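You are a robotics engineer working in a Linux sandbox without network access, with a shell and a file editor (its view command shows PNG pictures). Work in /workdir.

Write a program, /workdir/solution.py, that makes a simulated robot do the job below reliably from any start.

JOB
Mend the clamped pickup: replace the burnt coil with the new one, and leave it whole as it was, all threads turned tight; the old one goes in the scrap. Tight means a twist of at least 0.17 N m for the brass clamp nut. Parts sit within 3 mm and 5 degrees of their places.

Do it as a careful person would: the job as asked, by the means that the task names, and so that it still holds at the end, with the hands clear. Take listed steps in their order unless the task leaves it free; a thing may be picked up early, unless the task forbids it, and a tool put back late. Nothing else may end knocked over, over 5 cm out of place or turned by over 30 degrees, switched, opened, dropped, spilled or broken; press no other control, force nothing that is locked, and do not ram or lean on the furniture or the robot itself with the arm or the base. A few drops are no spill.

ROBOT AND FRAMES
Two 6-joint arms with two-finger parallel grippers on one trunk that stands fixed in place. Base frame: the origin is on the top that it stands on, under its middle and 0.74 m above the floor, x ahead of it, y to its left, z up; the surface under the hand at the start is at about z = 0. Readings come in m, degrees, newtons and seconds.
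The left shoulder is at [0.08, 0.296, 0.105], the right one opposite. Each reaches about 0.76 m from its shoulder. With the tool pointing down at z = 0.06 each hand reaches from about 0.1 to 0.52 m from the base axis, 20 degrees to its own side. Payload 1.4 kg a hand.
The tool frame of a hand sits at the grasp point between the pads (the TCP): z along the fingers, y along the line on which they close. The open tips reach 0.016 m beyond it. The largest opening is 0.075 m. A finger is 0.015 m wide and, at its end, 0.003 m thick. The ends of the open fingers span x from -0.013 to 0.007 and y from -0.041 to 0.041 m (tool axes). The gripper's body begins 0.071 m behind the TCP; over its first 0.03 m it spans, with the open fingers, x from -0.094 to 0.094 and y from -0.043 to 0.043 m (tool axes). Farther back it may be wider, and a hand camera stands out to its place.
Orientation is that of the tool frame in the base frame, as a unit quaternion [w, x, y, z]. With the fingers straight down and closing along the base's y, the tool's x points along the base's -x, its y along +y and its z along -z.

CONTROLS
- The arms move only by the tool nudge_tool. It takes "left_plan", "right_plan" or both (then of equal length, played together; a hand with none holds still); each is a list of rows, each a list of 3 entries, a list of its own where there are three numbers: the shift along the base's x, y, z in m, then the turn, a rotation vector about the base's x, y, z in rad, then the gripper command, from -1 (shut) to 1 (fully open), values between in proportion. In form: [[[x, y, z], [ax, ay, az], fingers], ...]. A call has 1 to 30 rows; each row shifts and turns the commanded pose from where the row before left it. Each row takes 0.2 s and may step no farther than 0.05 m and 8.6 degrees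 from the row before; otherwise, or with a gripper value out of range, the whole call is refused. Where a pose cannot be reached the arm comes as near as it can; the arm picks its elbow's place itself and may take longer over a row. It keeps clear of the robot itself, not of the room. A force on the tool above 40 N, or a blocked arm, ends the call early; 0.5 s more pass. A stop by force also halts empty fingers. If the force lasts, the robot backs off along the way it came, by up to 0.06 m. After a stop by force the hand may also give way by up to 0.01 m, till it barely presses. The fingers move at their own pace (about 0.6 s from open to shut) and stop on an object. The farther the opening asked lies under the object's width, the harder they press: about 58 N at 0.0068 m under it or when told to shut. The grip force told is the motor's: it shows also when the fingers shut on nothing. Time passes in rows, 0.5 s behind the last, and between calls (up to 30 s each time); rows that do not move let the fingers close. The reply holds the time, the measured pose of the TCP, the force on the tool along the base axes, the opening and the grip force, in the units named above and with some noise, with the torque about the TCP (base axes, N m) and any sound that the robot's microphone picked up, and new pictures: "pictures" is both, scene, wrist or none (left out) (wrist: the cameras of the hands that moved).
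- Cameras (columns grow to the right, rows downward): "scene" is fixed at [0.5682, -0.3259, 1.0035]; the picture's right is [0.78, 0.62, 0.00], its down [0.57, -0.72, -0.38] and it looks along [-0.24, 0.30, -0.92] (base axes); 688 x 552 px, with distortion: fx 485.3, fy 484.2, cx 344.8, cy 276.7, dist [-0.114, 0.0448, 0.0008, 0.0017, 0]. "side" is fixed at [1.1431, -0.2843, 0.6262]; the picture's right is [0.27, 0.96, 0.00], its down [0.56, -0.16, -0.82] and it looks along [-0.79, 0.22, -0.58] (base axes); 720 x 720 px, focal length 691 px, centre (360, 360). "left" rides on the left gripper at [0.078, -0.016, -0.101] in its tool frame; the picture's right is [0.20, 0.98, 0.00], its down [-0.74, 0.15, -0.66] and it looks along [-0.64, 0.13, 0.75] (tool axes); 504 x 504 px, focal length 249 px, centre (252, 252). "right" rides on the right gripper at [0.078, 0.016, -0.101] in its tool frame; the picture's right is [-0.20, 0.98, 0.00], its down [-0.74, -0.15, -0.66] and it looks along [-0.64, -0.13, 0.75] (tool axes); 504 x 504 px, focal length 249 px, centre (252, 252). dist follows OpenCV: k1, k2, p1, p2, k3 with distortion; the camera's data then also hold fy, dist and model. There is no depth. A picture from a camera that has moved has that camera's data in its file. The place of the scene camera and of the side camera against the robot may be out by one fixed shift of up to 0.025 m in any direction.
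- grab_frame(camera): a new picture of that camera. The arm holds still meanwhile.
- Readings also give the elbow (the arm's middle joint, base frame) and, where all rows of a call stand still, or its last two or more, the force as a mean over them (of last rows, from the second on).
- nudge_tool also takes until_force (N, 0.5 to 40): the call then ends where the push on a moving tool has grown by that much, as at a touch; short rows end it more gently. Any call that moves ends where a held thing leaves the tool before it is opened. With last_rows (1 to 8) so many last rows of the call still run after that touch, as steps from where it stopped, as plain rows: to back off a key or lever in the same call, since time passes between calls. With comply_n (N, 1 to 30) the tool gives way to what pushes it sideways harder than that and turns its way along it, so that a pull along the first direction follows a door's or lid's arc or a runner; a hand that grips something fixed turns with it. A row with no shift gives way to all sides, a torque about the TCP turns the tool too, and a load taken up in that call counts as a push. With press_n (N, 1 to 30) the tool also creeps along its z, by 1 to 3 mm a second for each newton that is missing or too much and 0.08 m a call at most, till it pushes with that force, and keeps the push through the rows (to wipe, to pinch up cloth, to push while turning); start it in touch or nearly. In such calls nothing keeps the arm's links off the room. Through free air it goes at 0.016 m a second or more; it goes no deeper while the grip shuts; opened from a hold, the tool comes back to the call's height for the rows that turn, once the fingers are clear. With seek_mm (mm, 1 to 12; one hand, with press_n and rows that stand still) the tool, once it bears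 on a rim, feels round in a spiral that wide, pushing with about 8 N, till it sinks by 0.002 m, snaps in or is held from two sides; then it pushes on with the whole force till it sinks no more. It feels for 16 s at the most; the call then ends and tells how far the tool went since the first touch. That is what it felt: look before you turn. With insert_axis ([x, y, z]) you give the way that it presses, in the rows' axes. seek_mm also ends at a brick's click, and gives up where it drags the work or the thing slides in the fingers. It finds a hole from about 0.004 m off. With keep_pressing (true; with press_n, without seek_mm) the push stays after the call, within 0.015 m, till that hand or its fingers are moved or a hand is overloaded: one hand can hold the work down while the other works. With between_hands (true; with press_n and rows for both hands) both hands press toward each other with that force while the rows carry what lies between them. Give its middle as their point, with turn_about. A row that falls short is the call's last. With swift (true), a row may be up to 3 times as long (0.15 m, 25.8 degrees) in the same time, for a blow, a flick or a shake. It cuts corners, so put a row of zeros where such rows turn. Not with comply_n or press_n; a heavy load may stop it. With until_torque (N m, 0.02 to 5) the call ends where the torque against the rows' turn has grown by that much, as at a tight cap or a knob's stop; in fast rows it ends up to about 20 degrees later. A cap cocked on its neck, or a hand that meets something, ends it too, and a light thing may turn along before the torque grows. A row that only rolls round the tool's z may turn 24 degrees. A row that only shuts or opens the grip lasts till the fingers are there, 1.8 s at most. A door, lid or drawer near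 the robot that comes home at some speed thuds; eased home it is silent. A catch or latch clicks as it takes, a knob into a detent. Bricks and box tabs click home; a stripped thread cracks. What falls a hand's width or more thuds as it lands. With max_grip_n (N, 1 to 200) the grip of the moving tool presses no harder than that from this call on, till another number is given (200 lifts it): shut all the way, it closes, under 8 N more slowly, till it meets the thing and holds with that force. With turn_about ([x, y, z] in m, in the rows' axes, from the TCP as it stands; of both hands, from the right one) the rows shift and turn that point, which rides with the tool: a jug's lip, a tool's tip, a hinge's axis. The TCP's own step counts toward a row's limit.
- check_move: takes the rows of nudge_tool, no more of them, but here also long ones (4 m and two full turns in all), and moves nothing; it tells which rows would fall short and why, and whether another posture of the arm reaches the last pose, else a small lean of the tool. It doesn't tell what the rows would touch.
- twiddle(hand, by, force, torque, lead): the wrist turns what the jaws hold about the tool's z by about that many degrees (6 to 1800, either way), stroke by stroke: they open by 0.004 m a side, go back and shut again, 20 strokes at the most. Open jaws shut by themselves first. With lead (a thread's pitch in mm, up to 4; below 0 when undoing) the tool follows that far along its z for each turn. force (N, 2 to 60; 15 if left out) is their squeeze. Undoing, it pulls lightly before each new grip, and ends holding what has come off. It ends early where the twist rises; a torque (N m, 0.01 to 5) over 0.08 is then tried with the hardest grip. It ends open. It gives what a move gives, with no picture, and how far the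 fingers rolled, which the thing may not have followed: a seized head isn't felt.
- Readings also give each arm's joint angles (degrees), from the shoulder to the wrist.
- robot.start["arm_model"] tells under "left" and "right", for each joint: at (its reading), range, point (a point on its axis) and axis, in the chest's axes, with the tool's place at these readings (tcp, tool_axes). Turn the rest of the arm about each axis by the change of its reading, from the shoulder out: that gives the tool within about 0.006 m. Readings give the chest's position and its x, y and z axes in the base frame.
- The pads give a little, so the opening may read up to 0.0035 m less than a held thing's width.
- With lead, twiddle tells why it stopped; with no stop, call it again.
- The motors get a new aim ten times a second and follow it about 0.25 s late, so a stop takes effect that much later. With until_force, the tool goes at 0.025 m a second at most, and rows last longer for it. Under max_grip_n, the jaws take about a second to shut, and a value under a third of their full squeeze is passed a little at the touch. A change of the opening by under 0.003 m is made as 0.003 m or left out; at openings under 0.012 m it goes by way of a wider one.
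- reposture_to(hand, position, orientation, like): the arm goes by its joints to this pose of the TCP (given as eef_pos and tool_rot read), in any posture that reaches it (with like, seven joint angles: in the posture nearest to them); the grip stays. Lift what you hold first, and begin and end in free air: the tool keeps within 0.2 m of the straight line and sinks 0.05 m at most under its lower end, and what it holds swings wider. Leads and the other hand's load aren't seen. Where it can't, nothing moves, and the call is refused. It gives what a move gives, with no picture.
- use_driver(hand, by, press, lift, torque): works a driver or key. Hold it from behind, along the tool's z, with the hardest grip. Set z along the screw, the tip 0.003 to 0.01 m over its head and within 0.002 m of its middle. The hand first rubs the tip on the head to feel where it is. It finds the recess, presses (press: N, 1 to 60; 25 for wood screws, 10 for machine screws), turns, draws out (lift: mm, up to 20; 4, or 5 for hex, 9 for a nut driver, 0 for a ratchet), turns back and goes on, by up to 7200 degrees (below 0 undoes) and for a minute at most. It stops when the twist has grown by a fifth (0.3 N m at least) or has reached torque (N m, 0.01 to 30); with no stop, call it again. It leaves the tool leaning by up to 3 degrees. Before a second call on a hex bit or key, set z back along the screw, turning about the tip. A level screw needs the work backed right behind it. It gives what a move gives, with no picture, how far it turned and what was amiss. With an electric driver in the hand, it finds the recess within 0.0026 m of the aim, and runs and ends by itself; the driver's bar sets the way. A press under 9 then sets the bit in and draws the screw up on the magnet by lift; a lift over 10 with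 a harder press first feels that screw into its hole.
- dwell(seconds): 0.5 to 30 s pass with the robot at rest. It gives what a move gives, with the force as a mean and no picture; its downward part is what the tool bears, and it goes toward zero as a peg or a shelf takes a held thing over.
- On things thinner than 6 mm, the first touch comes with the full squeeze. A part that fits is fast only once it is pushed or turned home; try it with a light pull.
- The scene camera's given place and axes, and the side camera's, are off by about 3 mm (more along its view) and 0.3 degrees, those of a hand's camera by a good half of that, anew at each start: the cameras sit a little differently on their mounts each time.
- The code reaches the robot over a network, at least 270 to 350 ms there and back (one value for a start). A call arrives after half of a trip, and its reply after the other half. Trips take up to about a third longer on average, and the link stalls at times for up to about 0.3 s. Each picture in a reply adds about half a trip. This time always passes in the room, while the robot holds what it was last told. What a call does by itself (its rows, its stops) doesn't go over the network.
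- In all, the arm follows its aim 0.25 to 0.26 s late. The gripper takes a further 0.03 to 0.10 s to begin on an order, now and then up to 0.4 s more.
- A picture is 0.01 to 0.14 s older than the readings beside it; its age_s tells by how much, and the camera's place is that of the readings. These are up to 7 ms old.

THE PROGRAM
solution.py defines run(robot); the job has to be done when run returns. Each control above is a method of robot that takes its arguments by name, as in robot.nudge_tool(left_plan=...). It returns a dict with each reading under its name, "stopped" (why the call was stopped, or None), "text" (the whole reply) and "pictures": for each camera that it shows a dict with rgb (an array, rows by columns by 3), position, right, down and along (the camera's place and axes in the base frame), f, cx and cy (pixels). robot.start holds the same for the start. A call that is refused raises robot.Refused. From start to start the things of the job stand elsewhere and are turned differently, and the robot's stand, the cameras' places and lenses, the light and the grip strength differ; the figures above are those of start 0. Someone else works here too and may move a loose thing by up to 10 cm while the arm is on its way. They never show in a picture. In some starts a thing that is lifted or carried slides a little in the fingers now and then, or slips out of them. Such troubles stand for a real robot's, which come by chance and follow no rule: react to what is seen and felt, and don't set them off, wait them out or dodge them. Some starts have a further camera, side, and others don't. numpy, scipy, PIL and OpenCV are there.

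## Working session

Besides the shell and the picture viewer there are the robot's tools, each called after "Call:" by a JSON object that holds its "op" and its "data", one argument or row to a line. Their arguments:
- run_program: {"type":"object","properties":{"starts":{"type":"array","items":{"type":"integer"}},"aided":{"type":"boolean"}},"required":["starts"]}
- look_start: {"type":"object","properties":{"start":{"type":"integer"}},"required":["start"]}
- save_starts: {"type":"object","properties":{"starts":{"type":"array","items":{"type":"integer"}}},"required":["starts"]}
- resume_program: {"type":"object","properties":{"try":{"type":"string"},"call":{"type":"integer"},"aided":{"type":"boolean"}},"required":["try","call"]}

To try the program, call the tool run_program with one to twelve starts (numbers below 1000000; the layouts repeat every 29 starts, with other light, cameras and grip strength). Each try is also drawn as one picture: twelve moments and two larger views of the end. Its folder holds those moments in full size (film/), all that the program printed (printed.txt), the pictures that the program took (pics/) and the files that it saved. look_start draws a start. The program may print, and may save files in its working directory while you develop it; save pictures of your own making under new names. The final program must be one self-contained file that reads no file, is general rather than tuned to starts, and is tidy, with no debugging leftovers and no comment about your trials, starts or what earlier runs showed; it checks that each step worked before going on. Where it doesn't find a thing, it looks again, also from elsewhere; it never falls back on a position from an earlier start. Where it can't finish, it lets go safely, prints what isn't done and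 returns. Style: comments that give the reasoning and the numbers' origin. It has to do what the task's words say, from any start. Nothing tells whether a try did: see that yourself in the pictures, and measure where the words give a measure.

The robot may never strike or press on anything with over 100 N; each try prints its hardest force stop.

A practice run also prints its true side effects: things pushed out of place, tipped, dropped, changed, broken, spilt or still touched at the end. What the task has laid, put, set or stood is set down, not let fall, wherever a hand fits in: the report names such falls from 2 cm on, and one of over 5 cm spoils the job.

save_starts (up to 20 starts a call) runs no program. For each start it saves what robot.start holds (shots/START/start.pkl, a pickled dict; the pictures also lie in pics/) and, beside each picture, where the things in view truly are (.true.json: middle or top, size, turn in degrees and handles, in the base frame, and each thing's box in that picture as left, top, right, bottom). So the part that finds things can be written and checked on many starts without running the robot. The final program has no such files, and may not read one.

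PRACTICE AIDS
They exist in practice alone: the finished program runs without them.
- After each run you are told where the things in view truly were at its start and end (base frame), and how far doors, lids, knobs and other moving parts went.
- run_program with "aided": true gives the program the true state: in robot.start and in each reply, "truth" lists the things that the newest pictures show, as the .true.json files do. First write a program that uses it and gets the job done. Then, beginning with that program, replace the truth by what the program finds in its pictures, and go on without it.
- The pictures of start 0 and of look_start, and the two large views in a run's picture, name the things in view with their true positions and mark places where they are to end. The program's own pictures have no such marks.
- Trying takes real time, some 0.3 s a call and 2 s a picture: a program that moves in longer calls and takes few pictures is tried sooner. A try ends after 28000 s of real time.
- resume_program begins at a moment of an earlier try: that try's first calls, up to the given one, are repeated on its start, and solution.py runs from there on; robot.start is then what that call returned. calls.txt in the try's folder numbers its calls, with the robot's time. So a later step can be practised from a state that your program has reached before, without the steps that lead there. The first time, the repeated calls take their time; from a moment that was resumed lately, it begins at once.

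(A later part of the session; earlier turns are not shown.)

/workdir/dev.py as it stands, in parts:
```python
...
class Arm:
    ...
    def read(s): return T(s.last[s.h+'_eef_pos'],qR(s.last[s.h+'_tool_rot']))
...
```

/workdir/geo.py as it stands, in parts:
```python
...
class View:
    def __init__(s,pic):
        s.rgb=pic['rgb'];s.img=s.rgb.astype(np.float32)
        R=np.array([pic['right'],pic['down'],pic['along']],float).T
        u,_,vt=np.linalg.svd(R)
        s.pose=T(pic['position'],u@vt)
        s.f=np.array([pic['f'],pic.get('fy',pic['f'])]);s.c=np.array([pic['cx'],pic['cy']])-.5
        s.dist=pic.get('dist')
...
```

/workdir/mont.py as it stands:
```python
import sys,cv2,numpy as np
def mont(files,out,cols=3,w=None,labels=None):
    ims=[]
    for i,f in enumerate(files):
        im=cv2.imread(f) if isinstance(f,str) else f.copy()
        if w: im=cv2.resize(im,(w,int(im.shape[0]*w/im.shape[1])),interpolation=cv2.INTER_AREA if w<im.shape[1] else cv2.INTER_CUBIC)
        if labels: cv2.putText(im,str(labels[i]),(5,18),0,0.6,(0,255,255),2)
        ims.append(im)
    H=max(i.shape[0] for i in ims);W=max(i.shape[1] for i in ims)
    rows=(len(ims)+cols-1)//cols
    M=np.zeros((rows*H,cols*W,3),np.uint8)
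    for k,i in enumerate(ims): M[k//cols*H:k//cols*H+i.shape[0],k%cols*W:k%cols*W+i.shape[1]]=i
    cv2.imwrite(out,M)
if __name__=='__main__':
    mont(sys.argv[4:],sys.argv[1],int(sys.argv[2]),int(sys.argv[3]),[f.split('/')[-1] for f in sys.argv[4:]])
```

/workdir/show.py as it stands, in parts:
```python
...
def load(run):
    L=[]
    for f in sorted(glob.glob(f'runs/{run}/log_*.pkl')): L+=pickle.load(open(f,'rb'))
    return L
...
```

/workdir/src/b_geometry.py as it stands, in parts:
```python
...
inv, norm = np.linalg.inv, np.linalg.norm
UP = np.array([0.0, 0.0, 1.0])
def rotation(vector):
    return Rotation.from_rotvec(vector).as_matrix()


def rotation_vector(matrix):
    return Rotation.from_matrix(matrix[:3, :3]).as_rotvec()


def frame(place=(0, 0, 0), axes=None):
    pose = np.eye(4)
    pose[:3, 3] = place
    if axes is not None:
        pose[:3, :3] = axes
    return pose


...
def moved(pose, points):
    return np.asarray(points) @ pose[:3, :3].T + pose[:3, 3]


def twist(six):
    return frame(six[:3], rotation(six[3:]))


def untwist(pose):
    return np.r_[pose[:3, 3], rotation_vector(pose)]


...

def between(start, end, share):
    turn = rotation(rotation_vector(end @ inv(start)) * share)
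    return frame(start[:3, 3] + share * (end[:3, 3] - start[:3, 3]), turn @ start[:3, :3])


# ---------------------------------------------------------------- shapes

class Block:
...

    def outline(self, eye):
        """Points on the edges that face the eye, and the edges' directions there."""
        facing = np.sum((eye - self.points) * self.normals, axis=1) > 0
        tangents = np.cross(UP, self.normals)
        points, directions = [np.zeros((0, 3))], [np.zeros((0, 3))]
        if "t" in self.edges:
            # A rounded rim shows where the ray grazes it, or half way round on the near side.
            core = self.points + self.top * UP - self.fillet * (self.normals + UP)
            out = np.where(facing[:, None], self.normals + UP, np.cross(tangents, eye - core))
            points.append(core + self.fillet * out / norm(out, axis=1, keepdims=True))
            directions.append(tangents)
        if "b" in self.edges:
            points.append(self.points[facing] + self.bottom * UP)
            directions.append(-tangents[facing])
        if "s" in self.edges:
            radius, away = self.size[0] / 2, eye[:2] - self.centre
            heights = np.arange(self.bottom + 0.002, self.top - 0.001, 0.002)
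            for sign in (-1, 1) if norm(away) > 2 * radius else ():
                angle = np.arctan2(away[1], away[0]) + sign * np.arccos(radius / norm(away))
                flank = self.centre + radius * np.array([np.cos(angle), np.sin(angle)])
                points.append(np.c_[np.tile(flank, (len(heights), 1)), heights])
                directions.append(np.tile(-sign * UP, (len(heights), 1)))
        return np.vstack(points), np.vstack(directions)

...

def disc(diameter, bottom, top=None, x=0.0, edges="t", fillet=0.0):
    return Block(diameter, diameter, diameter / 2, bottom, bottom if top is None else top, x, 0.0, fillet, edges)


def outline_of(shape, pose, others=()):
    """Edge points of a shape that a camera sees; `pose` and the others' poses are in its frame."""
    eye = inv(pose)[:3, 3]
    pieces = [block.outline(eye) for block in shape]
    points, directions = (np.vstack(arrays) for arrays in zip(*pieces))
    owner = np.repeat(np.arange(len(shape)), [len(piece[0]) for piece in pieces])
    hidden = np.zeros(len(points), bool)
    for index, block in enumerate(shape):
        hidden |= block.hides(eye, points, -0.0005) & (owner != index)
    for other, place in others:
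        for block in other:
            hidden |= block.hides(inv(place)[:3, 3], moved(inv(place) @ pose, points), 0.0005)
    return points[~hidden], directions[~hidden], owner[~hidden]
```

```bash
cd /workdir && cat > src/a_head.py <<'E'
"""Replace the burnt coil of the clamped pickup."""

import copy
import itertools
from functools import cached_property

import cv2
import numpy as np
from scipy.optimize import least_squares
from scipy.spatial.transform import Rotation


E
python3 - <<'E'
s=open('/workdir/src/b_geometry.py').read()
s=s[:s.index('def between(')]+'''def spread(across, height, tilt, yaw):
    """Standard deviations of a pose in its own axes, from millimetres and degrees."""
    return np.r_[np.ones(2) * across / 1000, height / 1000, np.radians(np.r_[np.ones(2) * tilt, yaw])]


def steps(reach, step):
    return np.arange(-(reach // step), reach // step + 1) * step


def grid(*axes):
    return np.stack(np.meshgrid(*axes, indexing="ij"), axis=-1)


'''+s[s.index('# ---------------------------------------------------------------- shapes'):]
s=s.replace('''    def outline(self, eye):
        """Points on the edges that face''','''    def shifted(self, shift):
        block = copy.copy(self)
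        block.centre, block.points = self.centre + shift[:2], self.points + shift * (1 - UP)
        block.bottom, block.top = self.bottom + shift[2], self.top + shift[2]
        block.offsets = self.offsets + self.planes @ shift
        return block

    def outline(self, eye):
        """Points on the edges that face''')
s=s.replace('''def disc(diameter''','''class Wire:
    """A chain of straight edges that hides nothing."""

    def __init__(self, corners):
        pairs = list(zip(corners[:-1], corners[1:]))
        pieces = [np.linspace(a, b, 3 + int(norm(b - a) / 0.002))[1:-1] for a, b in pairs]
        self.points = np.vstack(pieces)
        self.directions = np.vstack([np.tile((b - a) / norm(b - a), (len(piece), 1))
                                     for (a, b), piece in zip(pairs, pieces)])

    def outline(self, eye):
        return self.points, self.directions

    def hides(self, eye, points, margin):
        return np.zeros(len(points), bool)


def disc(diameter''')
s=s[:s.index('def outline_of(')]+'''def outline_of(shape, pose, eye, others=()):
    """The edge points of a shape, in its own frame, that neither it nor the other (shape, pose) pairs hide."""
    own_eye = moved(inv(pose), eye)
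    pieces = [block.outline(own_eye) for block in shape]
    points, directions = (np.vstack(arrays) for arrays in zip(*pieces))
    owner = np.repeat(np.arange(len(shape)), [len(piece[0]) for piece in pieces])
    hidden = np.zeros(len(points), bool)
    for index, block in enumerate(shape):
        hidden |= block.hides(own_eye, points, -0.0005) & (owner != index)
    for other, place in others:
        for block in other:
            hidden |= block.hides(moved(inv(place), eye), moved(inv(place) @ pose, points), 0.0005)
    return points[~hidden], directions[~hidden]


'''
open('/workdir/src/b_geometry.py','w').write(s)
E
cat > src/d_vision.py <<'E'
# ---------------------------------------------------------------- seeing

EDGE_DIRECTIONS = 12
STRONG_EDGE = 12.0  # grey levels a pixel; the grain and the mat's mottle stay under about 8


def camera_pose(picture):
    left, _, right = np.linalg.svd(np.array([picture["right"], picture["down"], picture["along"]], float).T)
    return frame(picture["position"], left @ right)


class View:
    """A picture with the pose that its camera is believed to have had."""

    def __init__(self, picture, pose):
        self.image, self.pose = picture["rgb"].astype(np.float32), pose
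        self.focal = np.array([picture["f"], picture.get("fy", picture["f"])])
        self.centre = np.array([picture["cx"], picture["cy"]]) - 0.5
        self.distortion = picture.get("dist")
        self.clear = np.pad(np.ones(np.array(self.image.shape[:2]) - 6, np.uint8), 3)

    def pixels(self, points):
        local = moved(inv(self.pose), points)
        flat = np.clip(local[..., :2] / np.maximum(local[..., 2:], 1e-3), -1.5, 1.5)
        if self.distortion is not None:
            k1, k2, p1, p2, k3 = self.distortion
            x, y = flat[..., :1], flat[..., 1:]
            r = x * x + y * y
            skew = [2 * p1 * x * y + p2 * (r + 2 * x * x), p1 * (r + 2 * y * y) + 2 * p2 * x * y]
            flat = flat * (1 + r * (k1 + r * (k2 + r * k3))) + np.concatenate(skew, axis=-1)
        return flat * self.focal + self.centre

    def cells(self, points):
        """Row and column of each point; what is out of the picture falls on its blanked border."""
        pixels = np.clip(np.rint(self.pixels(points)), 0, np.array(self.clear.shape[::-1]) - 1).astype(int)
        return pixels[..., 1], pixels[..., 0]

    def blank(self, polygon):
        corners = np.rint(self.pixels(polygon)).astype(np.int32)
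        cv2.fillPoly(self.clear, [corners], 0)
        cv2.polylines(self.clear, [corners], True, 0, 7)

    def trace(self, pose, points, directions):
        """Pixels of edge points, with the edges' unit normals there."""
        pixels = self.pixels(moved(pose, points))
        along = self.pixels(moved(pose, points + 1e-4 * directions)) - pixels
        return pixels, along[:, ::-1] * [-1, 1] / (norm(along, axis=1, keepdims=True) + 1e-12)

    def nearest_edges(self, pixels, normals, reach):
        """Distance along each normal to the likeliest edge within `reach` pixels, and its strength."""
        offsets = steps(reach + 1, 0.5)
        line = pixels[:, None] + offsets[:, None] * normals[:, None]
        profile = 0
        for side in (-1, 0, 1):
            places = (line + side * (normals[:, ::-1] * [1, -1])[:, None]).astype(np.float32)
            profile += cv2.remap(self.image, places, None, cv2.INTER_CUBIC, borderMode=cv2.BORDER_REPLICATE) / 3
        slope = norm(profile[:, 2:] - profile[:, :-2], axis=2)
        before, here, after, offsets = slope[:, :-2], slope[:, 1:-1], slope[:, 2:], offsets[2:-2]
        merit = (here >= before) * (here > after) * np.minimum(here, 80) ** 0.7 * np.exp(-(offsets / reach) ** 2)
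        best = np.arange(len(pixels)), merit.argmax(axis=1)
        bend = np.minimum(before[best] - 2 * here[best] + after[best], -1e-6)
        found = merit[best] > 0
        return (offsets[best[1]] + 0.25 * (before[best] - after[best]) / bend) * found, here[best] * found

    @cached_property
    def edge_maps(self):
        """For each direction, how surely an edge with that normal passes near each pixel."""
        smooth = cv2.GaussianBlur(self.image, (0, 0), 1)
        right, down = cv2.Sobel(smooth, -1, 1, 0) / 8, cv2.Sobel(smooth, -1, 0, 1) / 8
        angles = np.arange(EDGE_DIRECTIONS, dtype=np.float32) * np.pi / EDGE_DIRECTIONS
        maps = np.array([norm(right * np.cos(angle) + down * np.sin(angle), axis=2) for angle in angles])
        maps = np.clip((maps - 2) / 10, 0, 1) * (maps / (maps.max(axis=0) + 1e-6)) ** 8
        maps = np.array([cv2.GaussianBlur(cv2.dilate(one, np.ones((3, 3))), (0, 0), 1.5) for one in maps])
        return np.where(self.clear, maps, 0.25)

    @cached_property
    def colours(self):
        """Log of red and of blue over green, and the brightness, each against the green mat's."""
        image = cv2.GaussianBlur(self.image, (0, 0), 0.8) + 4
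        red, blue = np.log(image[..., 0] / image[..., 1]), np.log(image[..., 2] / image[..., 1])
        light = image.max(axis=2)
        # Colour casts run from blue to yellow, so they leave the sum of the two nearly alone.
        mat = (red + blue < -0.11) & (abs(red - blue) < 0.22) & (red < -0.02) & (light > 50)
        if mat.sum() < 2000:
            return red + 0.11, blue + 0.09, light / 130
        return red - np.median(red[mat]), blue - np.median(blue[mat]), light / np.median(light[mat])

    def share(self, colour, points):
        """Whether each point has the colour (1 or 0); not a number where it is out of sight."""
        cells = self.cells(points)
        return np.where(self.clear[cells], colour(*(layer[cells] for layer in self.colours)), np.nan)


def likely_poses(view, shape, guess, doubt, others=(), count=4):
    """Try a grid of poses within two standard deviations and keep those with most edges in place."""
    pixel = norm(guess[:3, 3] - view.pose[:3, 3]) / view.focal[0]
    step = max(3 * pixel, doubt[:2].min() / 9)
    shifts = grid(*map(steps, 2 * doubt[:3], (step, step, 2 * step))).reshape(-1, 3) @ guess[:3, :3].T
    turns = grid(*map(steps, 2 * doubt[3:], np.radians((7, 5, 3.5)))).reshape(-1, 3)
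    points, directions = outline_of(shape, guess, view.pose[:3, 3], others)
    found = []
    for turn in turns if len(points) else ():
        pose = guess @ frame(axes=rotation(turn))
        if norm(turn) > 0.3:
            points, directions = outline_of(shape, pose, view.pose[:3, 3], others)
        few = slice(None, None, 1 + len(points) // 100)
        _, normals = view.trace(pose, points[few], directions[few])
        bins = np.rint(np.arctan2(normals[:, 1], normals[:, 0]) / np.pi * EDGE_DIRECTIONS).astype(int)
        rows, columns = view.cells(moved(pose, points[few]) + shifts[:, None])
        merit = view.edge_maps[bins % EDGE_DIRECTIONS, rows, columns].mean(axis=1)
        found.append((merit.max(), frame(shifts[merit.argmax()]) @ pose))
    return [pose for _, pose in sorted(found, key=lambda pair: -pair[0])[:count]]


def fit(view, shape, start, guess, doubt, others=(), reaches=(6, 4, 3, 2, 1.5, 1.5)):
    """Pull a shape's edges onto the picture's; returns the pose and the share of edges that match."""
    pose = start
    for reach in reaches:
        points, directions = outline_of(shape, pose, view.pose[:3, 3], others)
        seen = view.clear[view.cells(moved(pose, points))] > 0
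        if seen.sum() < max(15, 0.25 * len(points)):
            return pose, 0.0
        points = points[seen]
        pixels, normals = view.trace(pose, points, directions[seen])
        gaps, strength = view.nearest_edges(pixels, normals, reach)
        slopes = np.stack([np.sum((view.pixels(moved(pose @ twist(1e-5 * axis), points)) - pixels) * normals, axis=1)
                           for axis in np.eye(6)], axis=1) / 1e-5
        strayed, change = untwist(inv(guess) @ pose), np.zeros(6)
        for _ in range(6):
            weights = np.clip((strength - 8) / 30, 0, 1) / (1 + ((gaps - slopes @ change) / (0.3 * reach)) ** 2) ** 2
            change = np.linalg.solve(slopes.T * weights @ slopes + np.diag(doubt ** -2.0),
                                     slopes.T @ (weights * gaps) - strayed / doubt ** 2)
        pose = pose @ twist(change)
    return pose, np.mean((abs(gaps - slopes @ change) < 1) & (strength > STRONG_EDGE))


def locate(view, shape, guess, doubt, others=()):
    starts = [guess] + likely_poses(view, shape, guess, doubt, others)
    return max((fit(view, shape, start, guess, doubt, others) for start in starts), key=lambda pair: pair[1])


E
cat > lib.py <<'E'
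import glob
for f in sorted(glob.glob('/workdir/src/[a-z]_*.py')): exec(compile(open(f).read(),f,'exec'))
np.set_printoptions(precision=2,suppress=True,linewidth=170)
def vec(M): return np.r_[M[:3,3]*1000,np.degrees(rotation_vector(M))]
def qpose(r,h):
    q=r[h+'_tool_rot'];return frame(r[h+'_eef_pos'],Rotation.from_quat([q[1],q[2],q[3],q[0]]).as_matrix())
def draw(view,items,z=2,crop=True):
    im=cv2.resize(view.image.astype(np.uint8)[...,::-1],None,fx=z,fy=z,interpolation=cv2.INTER_CUBIC);A=[]
    cl=cv2.resize(view.clear,None,fx=z,fy=z,interpolation=cv2.INTER_NEAREST);im[cv2.Canny(cl*255,50,100)>0]=(0,255,255)
    for k,(shape,M) in enumerate(items):
        P,_=outline_of(shape,M,view.pose[:3,3],[o for j,o in enumerate(items) if j!=k]);uv=(view.pixels(moved(M,P))+.5)*z-.5;A.append(uv)
        for a in uv: cv2.circle(im,tuple(np.round(a*16).astype(int).tolist()),14,[(0,0,255),(255,0,255),(0,255,0)][k%3],-1,cv2.LINE_AA,4)
    if crop and A and len(np.vstack(A)):
        A=np.vstack(A);a=np.maximum(A.min(0)-30,0).astype(int);b=(A.max(0)+30).astype(int);im=im[a[1]:b[1],a[0]:b[0]]
    return im
E
cat > fing3.py <<'E'
from lib import *
import pickle
from mont import mont
MO={'left':frame([0.0778,-0.0162,-0.1015],rotation(np.radians([-34.33,-27.99,74.74]))),'right':frame([0.0776,0.0162,-0.1023],rotation(np.radians([-29.47,-36.29,96.79])))}
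def back(u,v,s,yo):
    M=MO['left'];d=M[:3,:3]@[(u-251.5)/249.3,(v-251.5)/249.3,1];t=(s*(.0375+yo)-M[1,3])/d[1];p=M[:3,3]+t*d;return [p[0],yo,p[2]]
# inner root, inner tip, tip inside, tip outside, knee, outer
A=np.array([back(u,v,-1,y/1000) for u,v,y in[(152,376,3.8),(183,218,2),(182,202,2),(178,203,3.5),(155,230,8.7),(58,299,24),(35,326,24)]])
B=np.array([back(u,v,1,y/1000) for u,v,y in[(304,357,4),(311,243,2),(317,228,2),(324,227,3),(343,259,8.7),(408,331,28),(439,388,28)]])
V=[]
for s in range(40):
    st=pickle.load(open(f'shots/{s}/start.pkl','rb'))
    for h in MO: V.append([h,View(st['pictures'][h],MO[h]),np.eye(4)])
def place(F,h):
    out=[]
    for f,s in zip(F,(-1,1)):
        s=s*(1 if h=='left' else -1);out.append((f+[0,.0375,0])*[1,s,1])
    return out
F=[A,B];segs=[(0,1),(3,4),(4,5)]
for it in range(4):
    R={}
    for d in V:
        h,v,M=d;P=place(F,h);sh=[Wire(p[list(g)]) for p in P for g in segs]
        M,sc=fit(v,sh,M,np.eye(4),spread(2,2,.15,.15),reaches=(8,6,4,3,2,1.5) if it==0 else (3,2,1.5));d[2]=M
        for i,p in enumerate(P):
            for g in segs:
                w=Wire(p[list(g)]);px,n=v.trace(M,w.points,w.directions);o,st=v.nearest_edges(px,n,3)
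                R.setdefault((i,g),[]).append(np.where(st>15,o*(1 if h=='left' else -1),np.nan))
    print(it,{k:np.round(np.polyval(np.polyfit(np.linspace(0,1,len(r[0])),np.nanmedian(r,0),1),[0,1]),1).tolist() for k,r in R.items()})
    v=V[0][1]
    for i in range(2):
        def res(x):
            f=F[i].copy();f[:,[0,2]]+=x.reshape(-1,2)/1000;out=[x*.02]
            for g in segs:
                p0=place(F,'left')[i][list(g)];p1=place([f,f],'left')[i][list(g)];w=Wire(p0);px,n=v.trace(np.eye(4),w.points,w.directions)
                t=np.linspace(0,1,len(px)+2)[1:-1,None];out.append(((v.pixels(p1[0]+t*(p1[1]-p1[0]))-px)*n).sum(1)-np.nanmedian(R[i,g],0))
            return np.concatenate(out)
        F[i]=F[i].copy();F[i][:,[0,2]]+=least_squares(res,np.zeros(14),loss='soft_l1',f_scale=.3).x.reshape(-1,2)/1000
    for h in MO:
        X=np.array([vec(d[2]) for d in V if d[0]==h]);print(h,X.mean(0),X.std(0))
print(np.round(np.array(F)*1000,1).tolist())
mont([draw(v,[([Wire(p[list(g)]) for p in place(F,h) for g in segs],M)]) for h,v,M in V[:6]],'v/a.png',2)
E
python3 fing3.py
```

```text
0 {(0, (0, 1)): [-2.4, 0.9], (0, (3, 4)): [0.7, 0.8], (0, (4, 5)): [0.3, -0.4], (1, (0, 1)): [-0.5, 0.5], (1, (3, 4)): [0.3, -0.6], (1, (4, 5)): [-0.1, 0.0]}
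left [ 0.01 -0.2   1.49  0.05  0.04  0.  ] [1.41 1.16 1.3  0.03 0.02 0.02]
right [ 0.28 -0.03  0.31 -0.03  0.04 -0.01] [1.11 1.   1.47 0.04 0.01 0.02]
1 {(0, (0, 1)): [-0.2, 0.0], (0, (3, 4)): [0.0, -0.0], (0, (4, 5)): [-0.0, -0.0], (1, (0, 1)): [-0.1, -0.0], (1, (3, 4)): [-0.0, -0.1], (1, (4, 5)): [-0.0, -0.0]}
left [-0.05 -0.17  1.59  0.03  0.01  0.01] [1.61 1.16 1.75 0.03 0.03 0.02]
right [ 0.23 -0.08  0.32  0.01 -0.   -0.02] [1.14 1.04 1.7  0.05 0.03 0.02]
2 {(0, (0, 1)): [nan, nan], (0, (3, 4)): [0.0, 0.0], (0, (4, 5)): [0.0, -0.0], (1, (0, 1)): [-0.1, 0.1], (1, (3, 4)): [-0.0, -0.0], (1, (4, 5)): [-0.0, -0.0]}/workdir/fing3.py:29: RuntimeWarning: All-NaN slice encountered
  print(it,{k:np.round(np.polyval(np.polyfit(np.linspace(0,1,len(r[0])),np.nanmedian(r,0),1),[0,1]),1).tolist() for k,r in R.items()})
/workdir/fing3.py:36: RuntimeWarning: All-NaN slice encountered
  t=np.linspace(0,1,len(px)+2)[1:-1,None];out.append(((v.pixels(p1[0]+t*(p1[1]-p1[0]))-px)*n).sum(1)-np.nanmedian(R[i,g],0))
Traceback (most recent call last):
  File "/workdir/fing3.py", line 38, in <module>
    F[i]=F[i].copy();F[i][:,[0,2]]+=least_squares(res,np.zeros(14),loss='soft_l1',f_scale=.3).x.reshape(-1,2)/1000
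                                    ~~~~~~~~~~~~~^^^^^^^^^^^^^^^^^^^^^^^^^^^^^^^^^^^^^^^^^^^^
ValueError: Residuals are not finite in the initial point.
```

View /workdir/v/a.png

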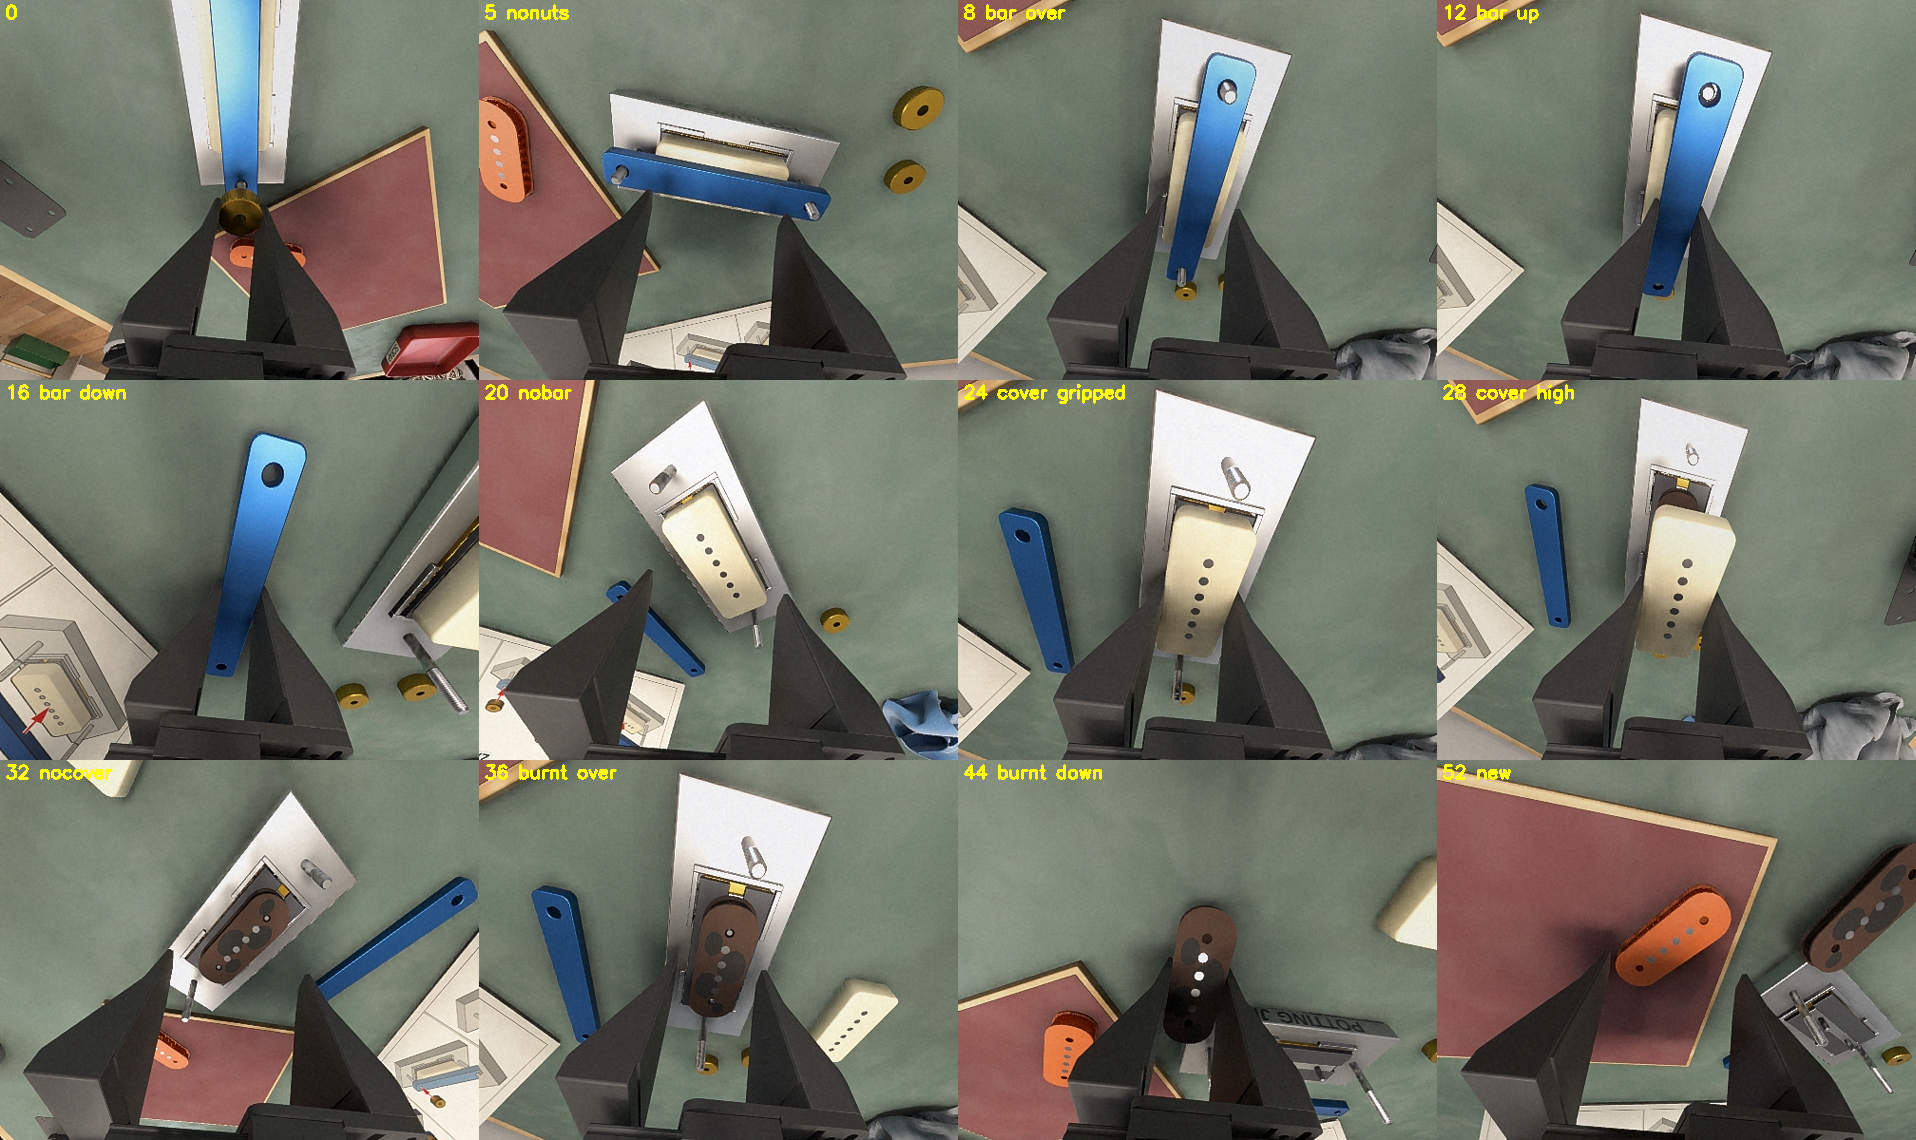

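```bash
cd /workdir && sed -i 's/for it in range(4):/for it in range(2):/; s/mont(\[draw(v,\[(\[Wire(p\[list(g)\]) for p in place(F,h) for g in segs\],M)\]) for h,v,M in V\[:6\]\]/mont([draw(v,[([Wire(p[list(g)]) for p in place(F,h) for g in segs],M)]) for h,v,M in V[2:6]]/' fing3.py && python3 fing3.py 2>&1 | tail -3
```

```text
left [-0.05 -0.17  1.59  0.03  0.01  0.01] [1.61 1.16 1.75 0.03 0.03 0.02]
right [ 0.23 -0.08  0.32  0.01 -0.   -0.02] [1.14 1.04 1.7  0.05 0.03 0.02]
[[[-69.4, 3.8, -55.0], [-11.5, 2.0, 31.4], [2.4, 2.0, 19.1], [3.9, 3.5, 16.3], [3.5, 8.7, -11.0], [6.1, 24.0, -53.3], [7.8, 24.0, -63.9]], [[-52.8, 4.0, -32.0], [-10.2, 2.0, 17.2], [0.6, 2.0, 19.6], [5.4, 3.0, 13.9], [4.4, 8.7, -11.9], [0.6, 28.0, -45.5], [1.0, 28.0, -67.6]]]
```

View /workdir/v/a.png

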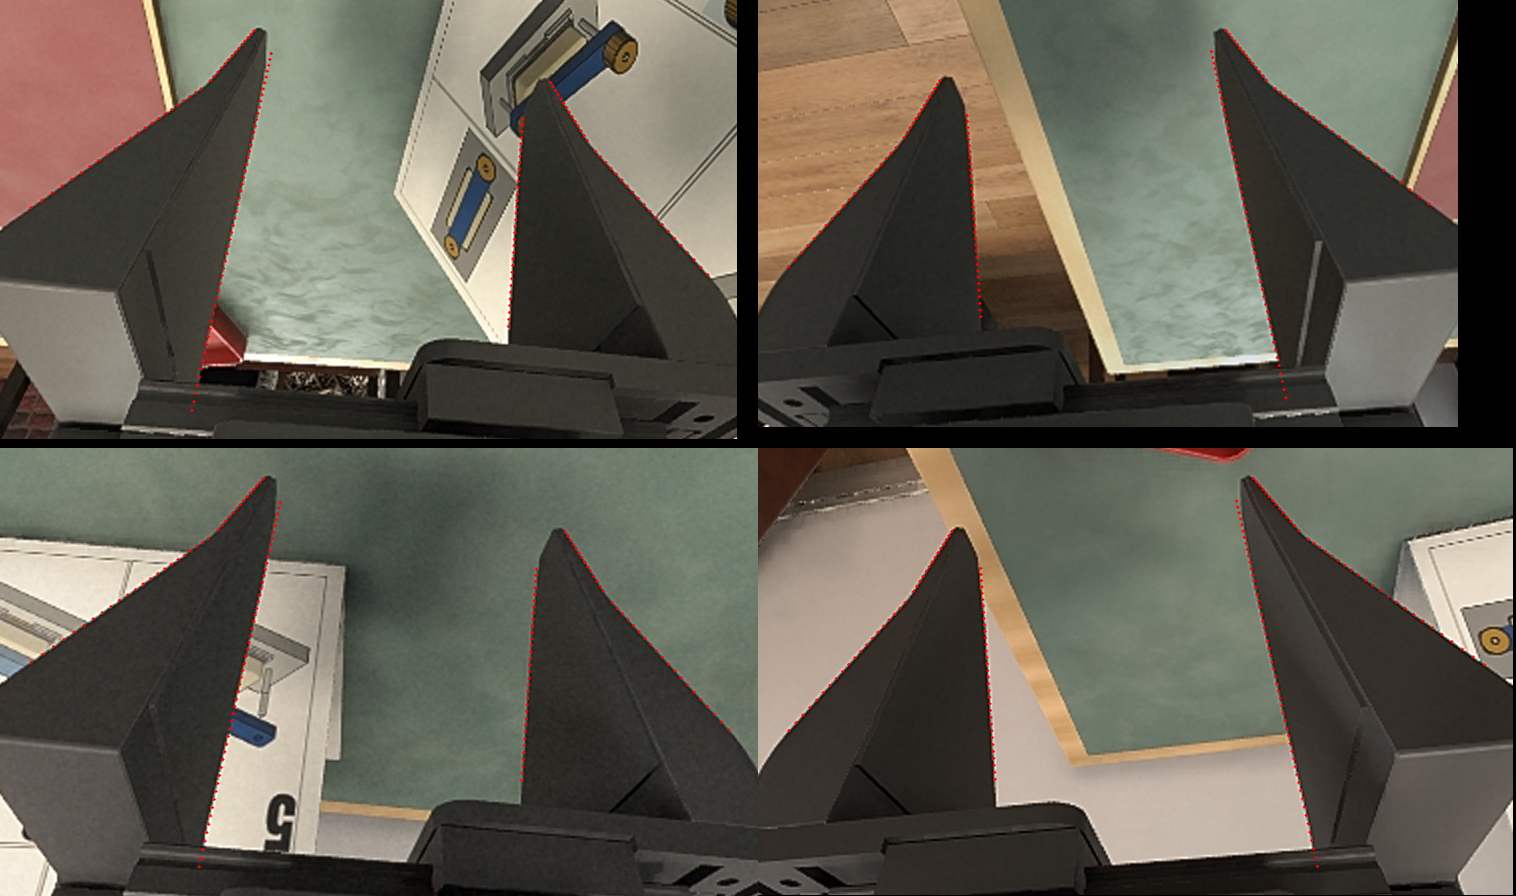

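```bash
cd /workdir && cat > fing4.py <<'E'
from lib import *
import pickle,warnings
warnings.simplefilter('ignore')
from mont import mont
MO={'left':frame([0.0778,-0.0162,-0.1015],rotation(np.radians([-34.33,-27.99,74.74]))),'right':frame([0.0776,0.0162,-0.1015],rotation(np.radians([-29.47,-36.29,96.79])))}
V=[]
for s in range(40):
    st=pickle.load(open(f'shots/{s}/start.pkl','rb'))
    for h in MO: V.append([h,View(st['pictures'][h],MO[h]),np.eye(4)])
X0=np.array([[-50,3.5,-28],[-14,1.5,12],[4.5,3.2,15],[4,8.7,-11.4],[6.1,24,-53.3],[0.6,28,-45.5]])/1000
def segs(X,h):
    m=1 if h=='left' else -1
    return [(X[list(g)]+[0,.0375,0])*[1,s*m,1] for s,G in((-1,[(0,1),(2,3),(3,4)]),(1,[(0,1),(2,3),(3,5)])) for g in G]
X=X0.copy()
for it in range(4):
    R=[[] for i in range(6)]
    for d in V:
        h,v,M=d;sh=[Wire(p) for p in segs(X,h)]
        M,sc=fit(v,sh,M,np.eye(4),spread(2,2,.15,.15),reaches=(8,6,4,3,2,1.5) if it==0 else (4,3,2,1.5));d[2]=M;d[3:]=[sc]
    mean=twist(np.median([untwist(d[2]) for d in V],0));X[:,[0,2]]+=mean[[0,2],3]
    for d in V:
        d[2]=d[2]@frame(-mean[:3,3]*[1,0,1]);h,v,M=d[:3]
        for r,p in zip(R,segs(X,h)):
            w=Wire(p);px,n=v.trace(M,w.points,w.directions);o,st=v.nearest_edges(px,n,5 if it==0 else 3);r.append(np.where(st>15,o*(1 if h=='left' else -1),np.nan))
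    R=[np.nan_to_num(np.nanmedian(r,0)) for r in R];print(it,[round(float(abs(r).mean()),2) for r in R]);v=V[0][1]
    def res(x):
        out=[x*.05]
        for r,p0,p1 in zip(R,segs(X,'left'),segs(X+x.reshape(-1,3)/1000,'left')):
            w=Wire(p0);px,n=v.trace(np.eye(4),w.points,w.directions);t=np.linspace(0,1,len(px)+2)[1:-1,None];out.append(((v.pixels(p1[0]+t*(p1[1]-p1[0]))-px)*n).sum(1)-r)
        return np.concatenate(out)
    X=X+least_squares(res,np.zeros(18),loss='soft_l1',f_scale=.3).x.reshape(-1,3)/1000
    for h in MO:
        A=np.array([np.r_[vec(d[2]),d[3]] for d in V if d[0]==h]);print(h,A.mean(0),A.std(0),A[:,6].min())
print(np.round(X*1000,1).tolist())
E
python3 fing4.py
```

```text
0 [0.37, 0.48, 0.11, 0.14, 0.07, 0.16]
left [-0.19  0.19  0.25 -0.08  0.01  0.02  0.92] [1.48 1.13 1.36 0.05 0.02 0.01 0.09] 0.68
right [ 0.15 -0.41 -0.3   0.09 -0.   -0.02  0.92] [1.08 0.96 1.26 0.04 0.02 0.01 0.08] 0.768Traceback (most recent call last):
  File "/workdir/fing4.py", line 18, in <module>
    h,v,M=d;sh=[Wire(p) for p in segs(X,h)]
    ^^^^^
ValueError: too many values to unpack (expected 3)
```

```bash
cd /workdir && sed -i 's/h,v,M=d;sh=/h,v,M=d[:3];sh=/' fing4.py && python3 fing4.py | tail -4
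```

```text
3 [0.11, 0.01, 0.02, 0.09, 0.02, 0.02]
left [-0.19  0.19  0.2  -0.    0.    0.    0.99] [1.64 1.15 1.8  0.04 0.03 0.02 0.04] 0.76
right [ 0.12 -0.44 -0.33  0.05 -0.01 -0.01  1.  ] [1.15 1.03 1.67 0.05 0.03 0.02 0.01] 0.976
[[-48.6, 3.0, -27.7], [-12.5, 0.8, 12.3], [4.0, 4.1, 16.8], [4.1, 8.8, -10.1], [6.4, 24.1, -51.9], [0.6, 27.9, -44.1]]
```

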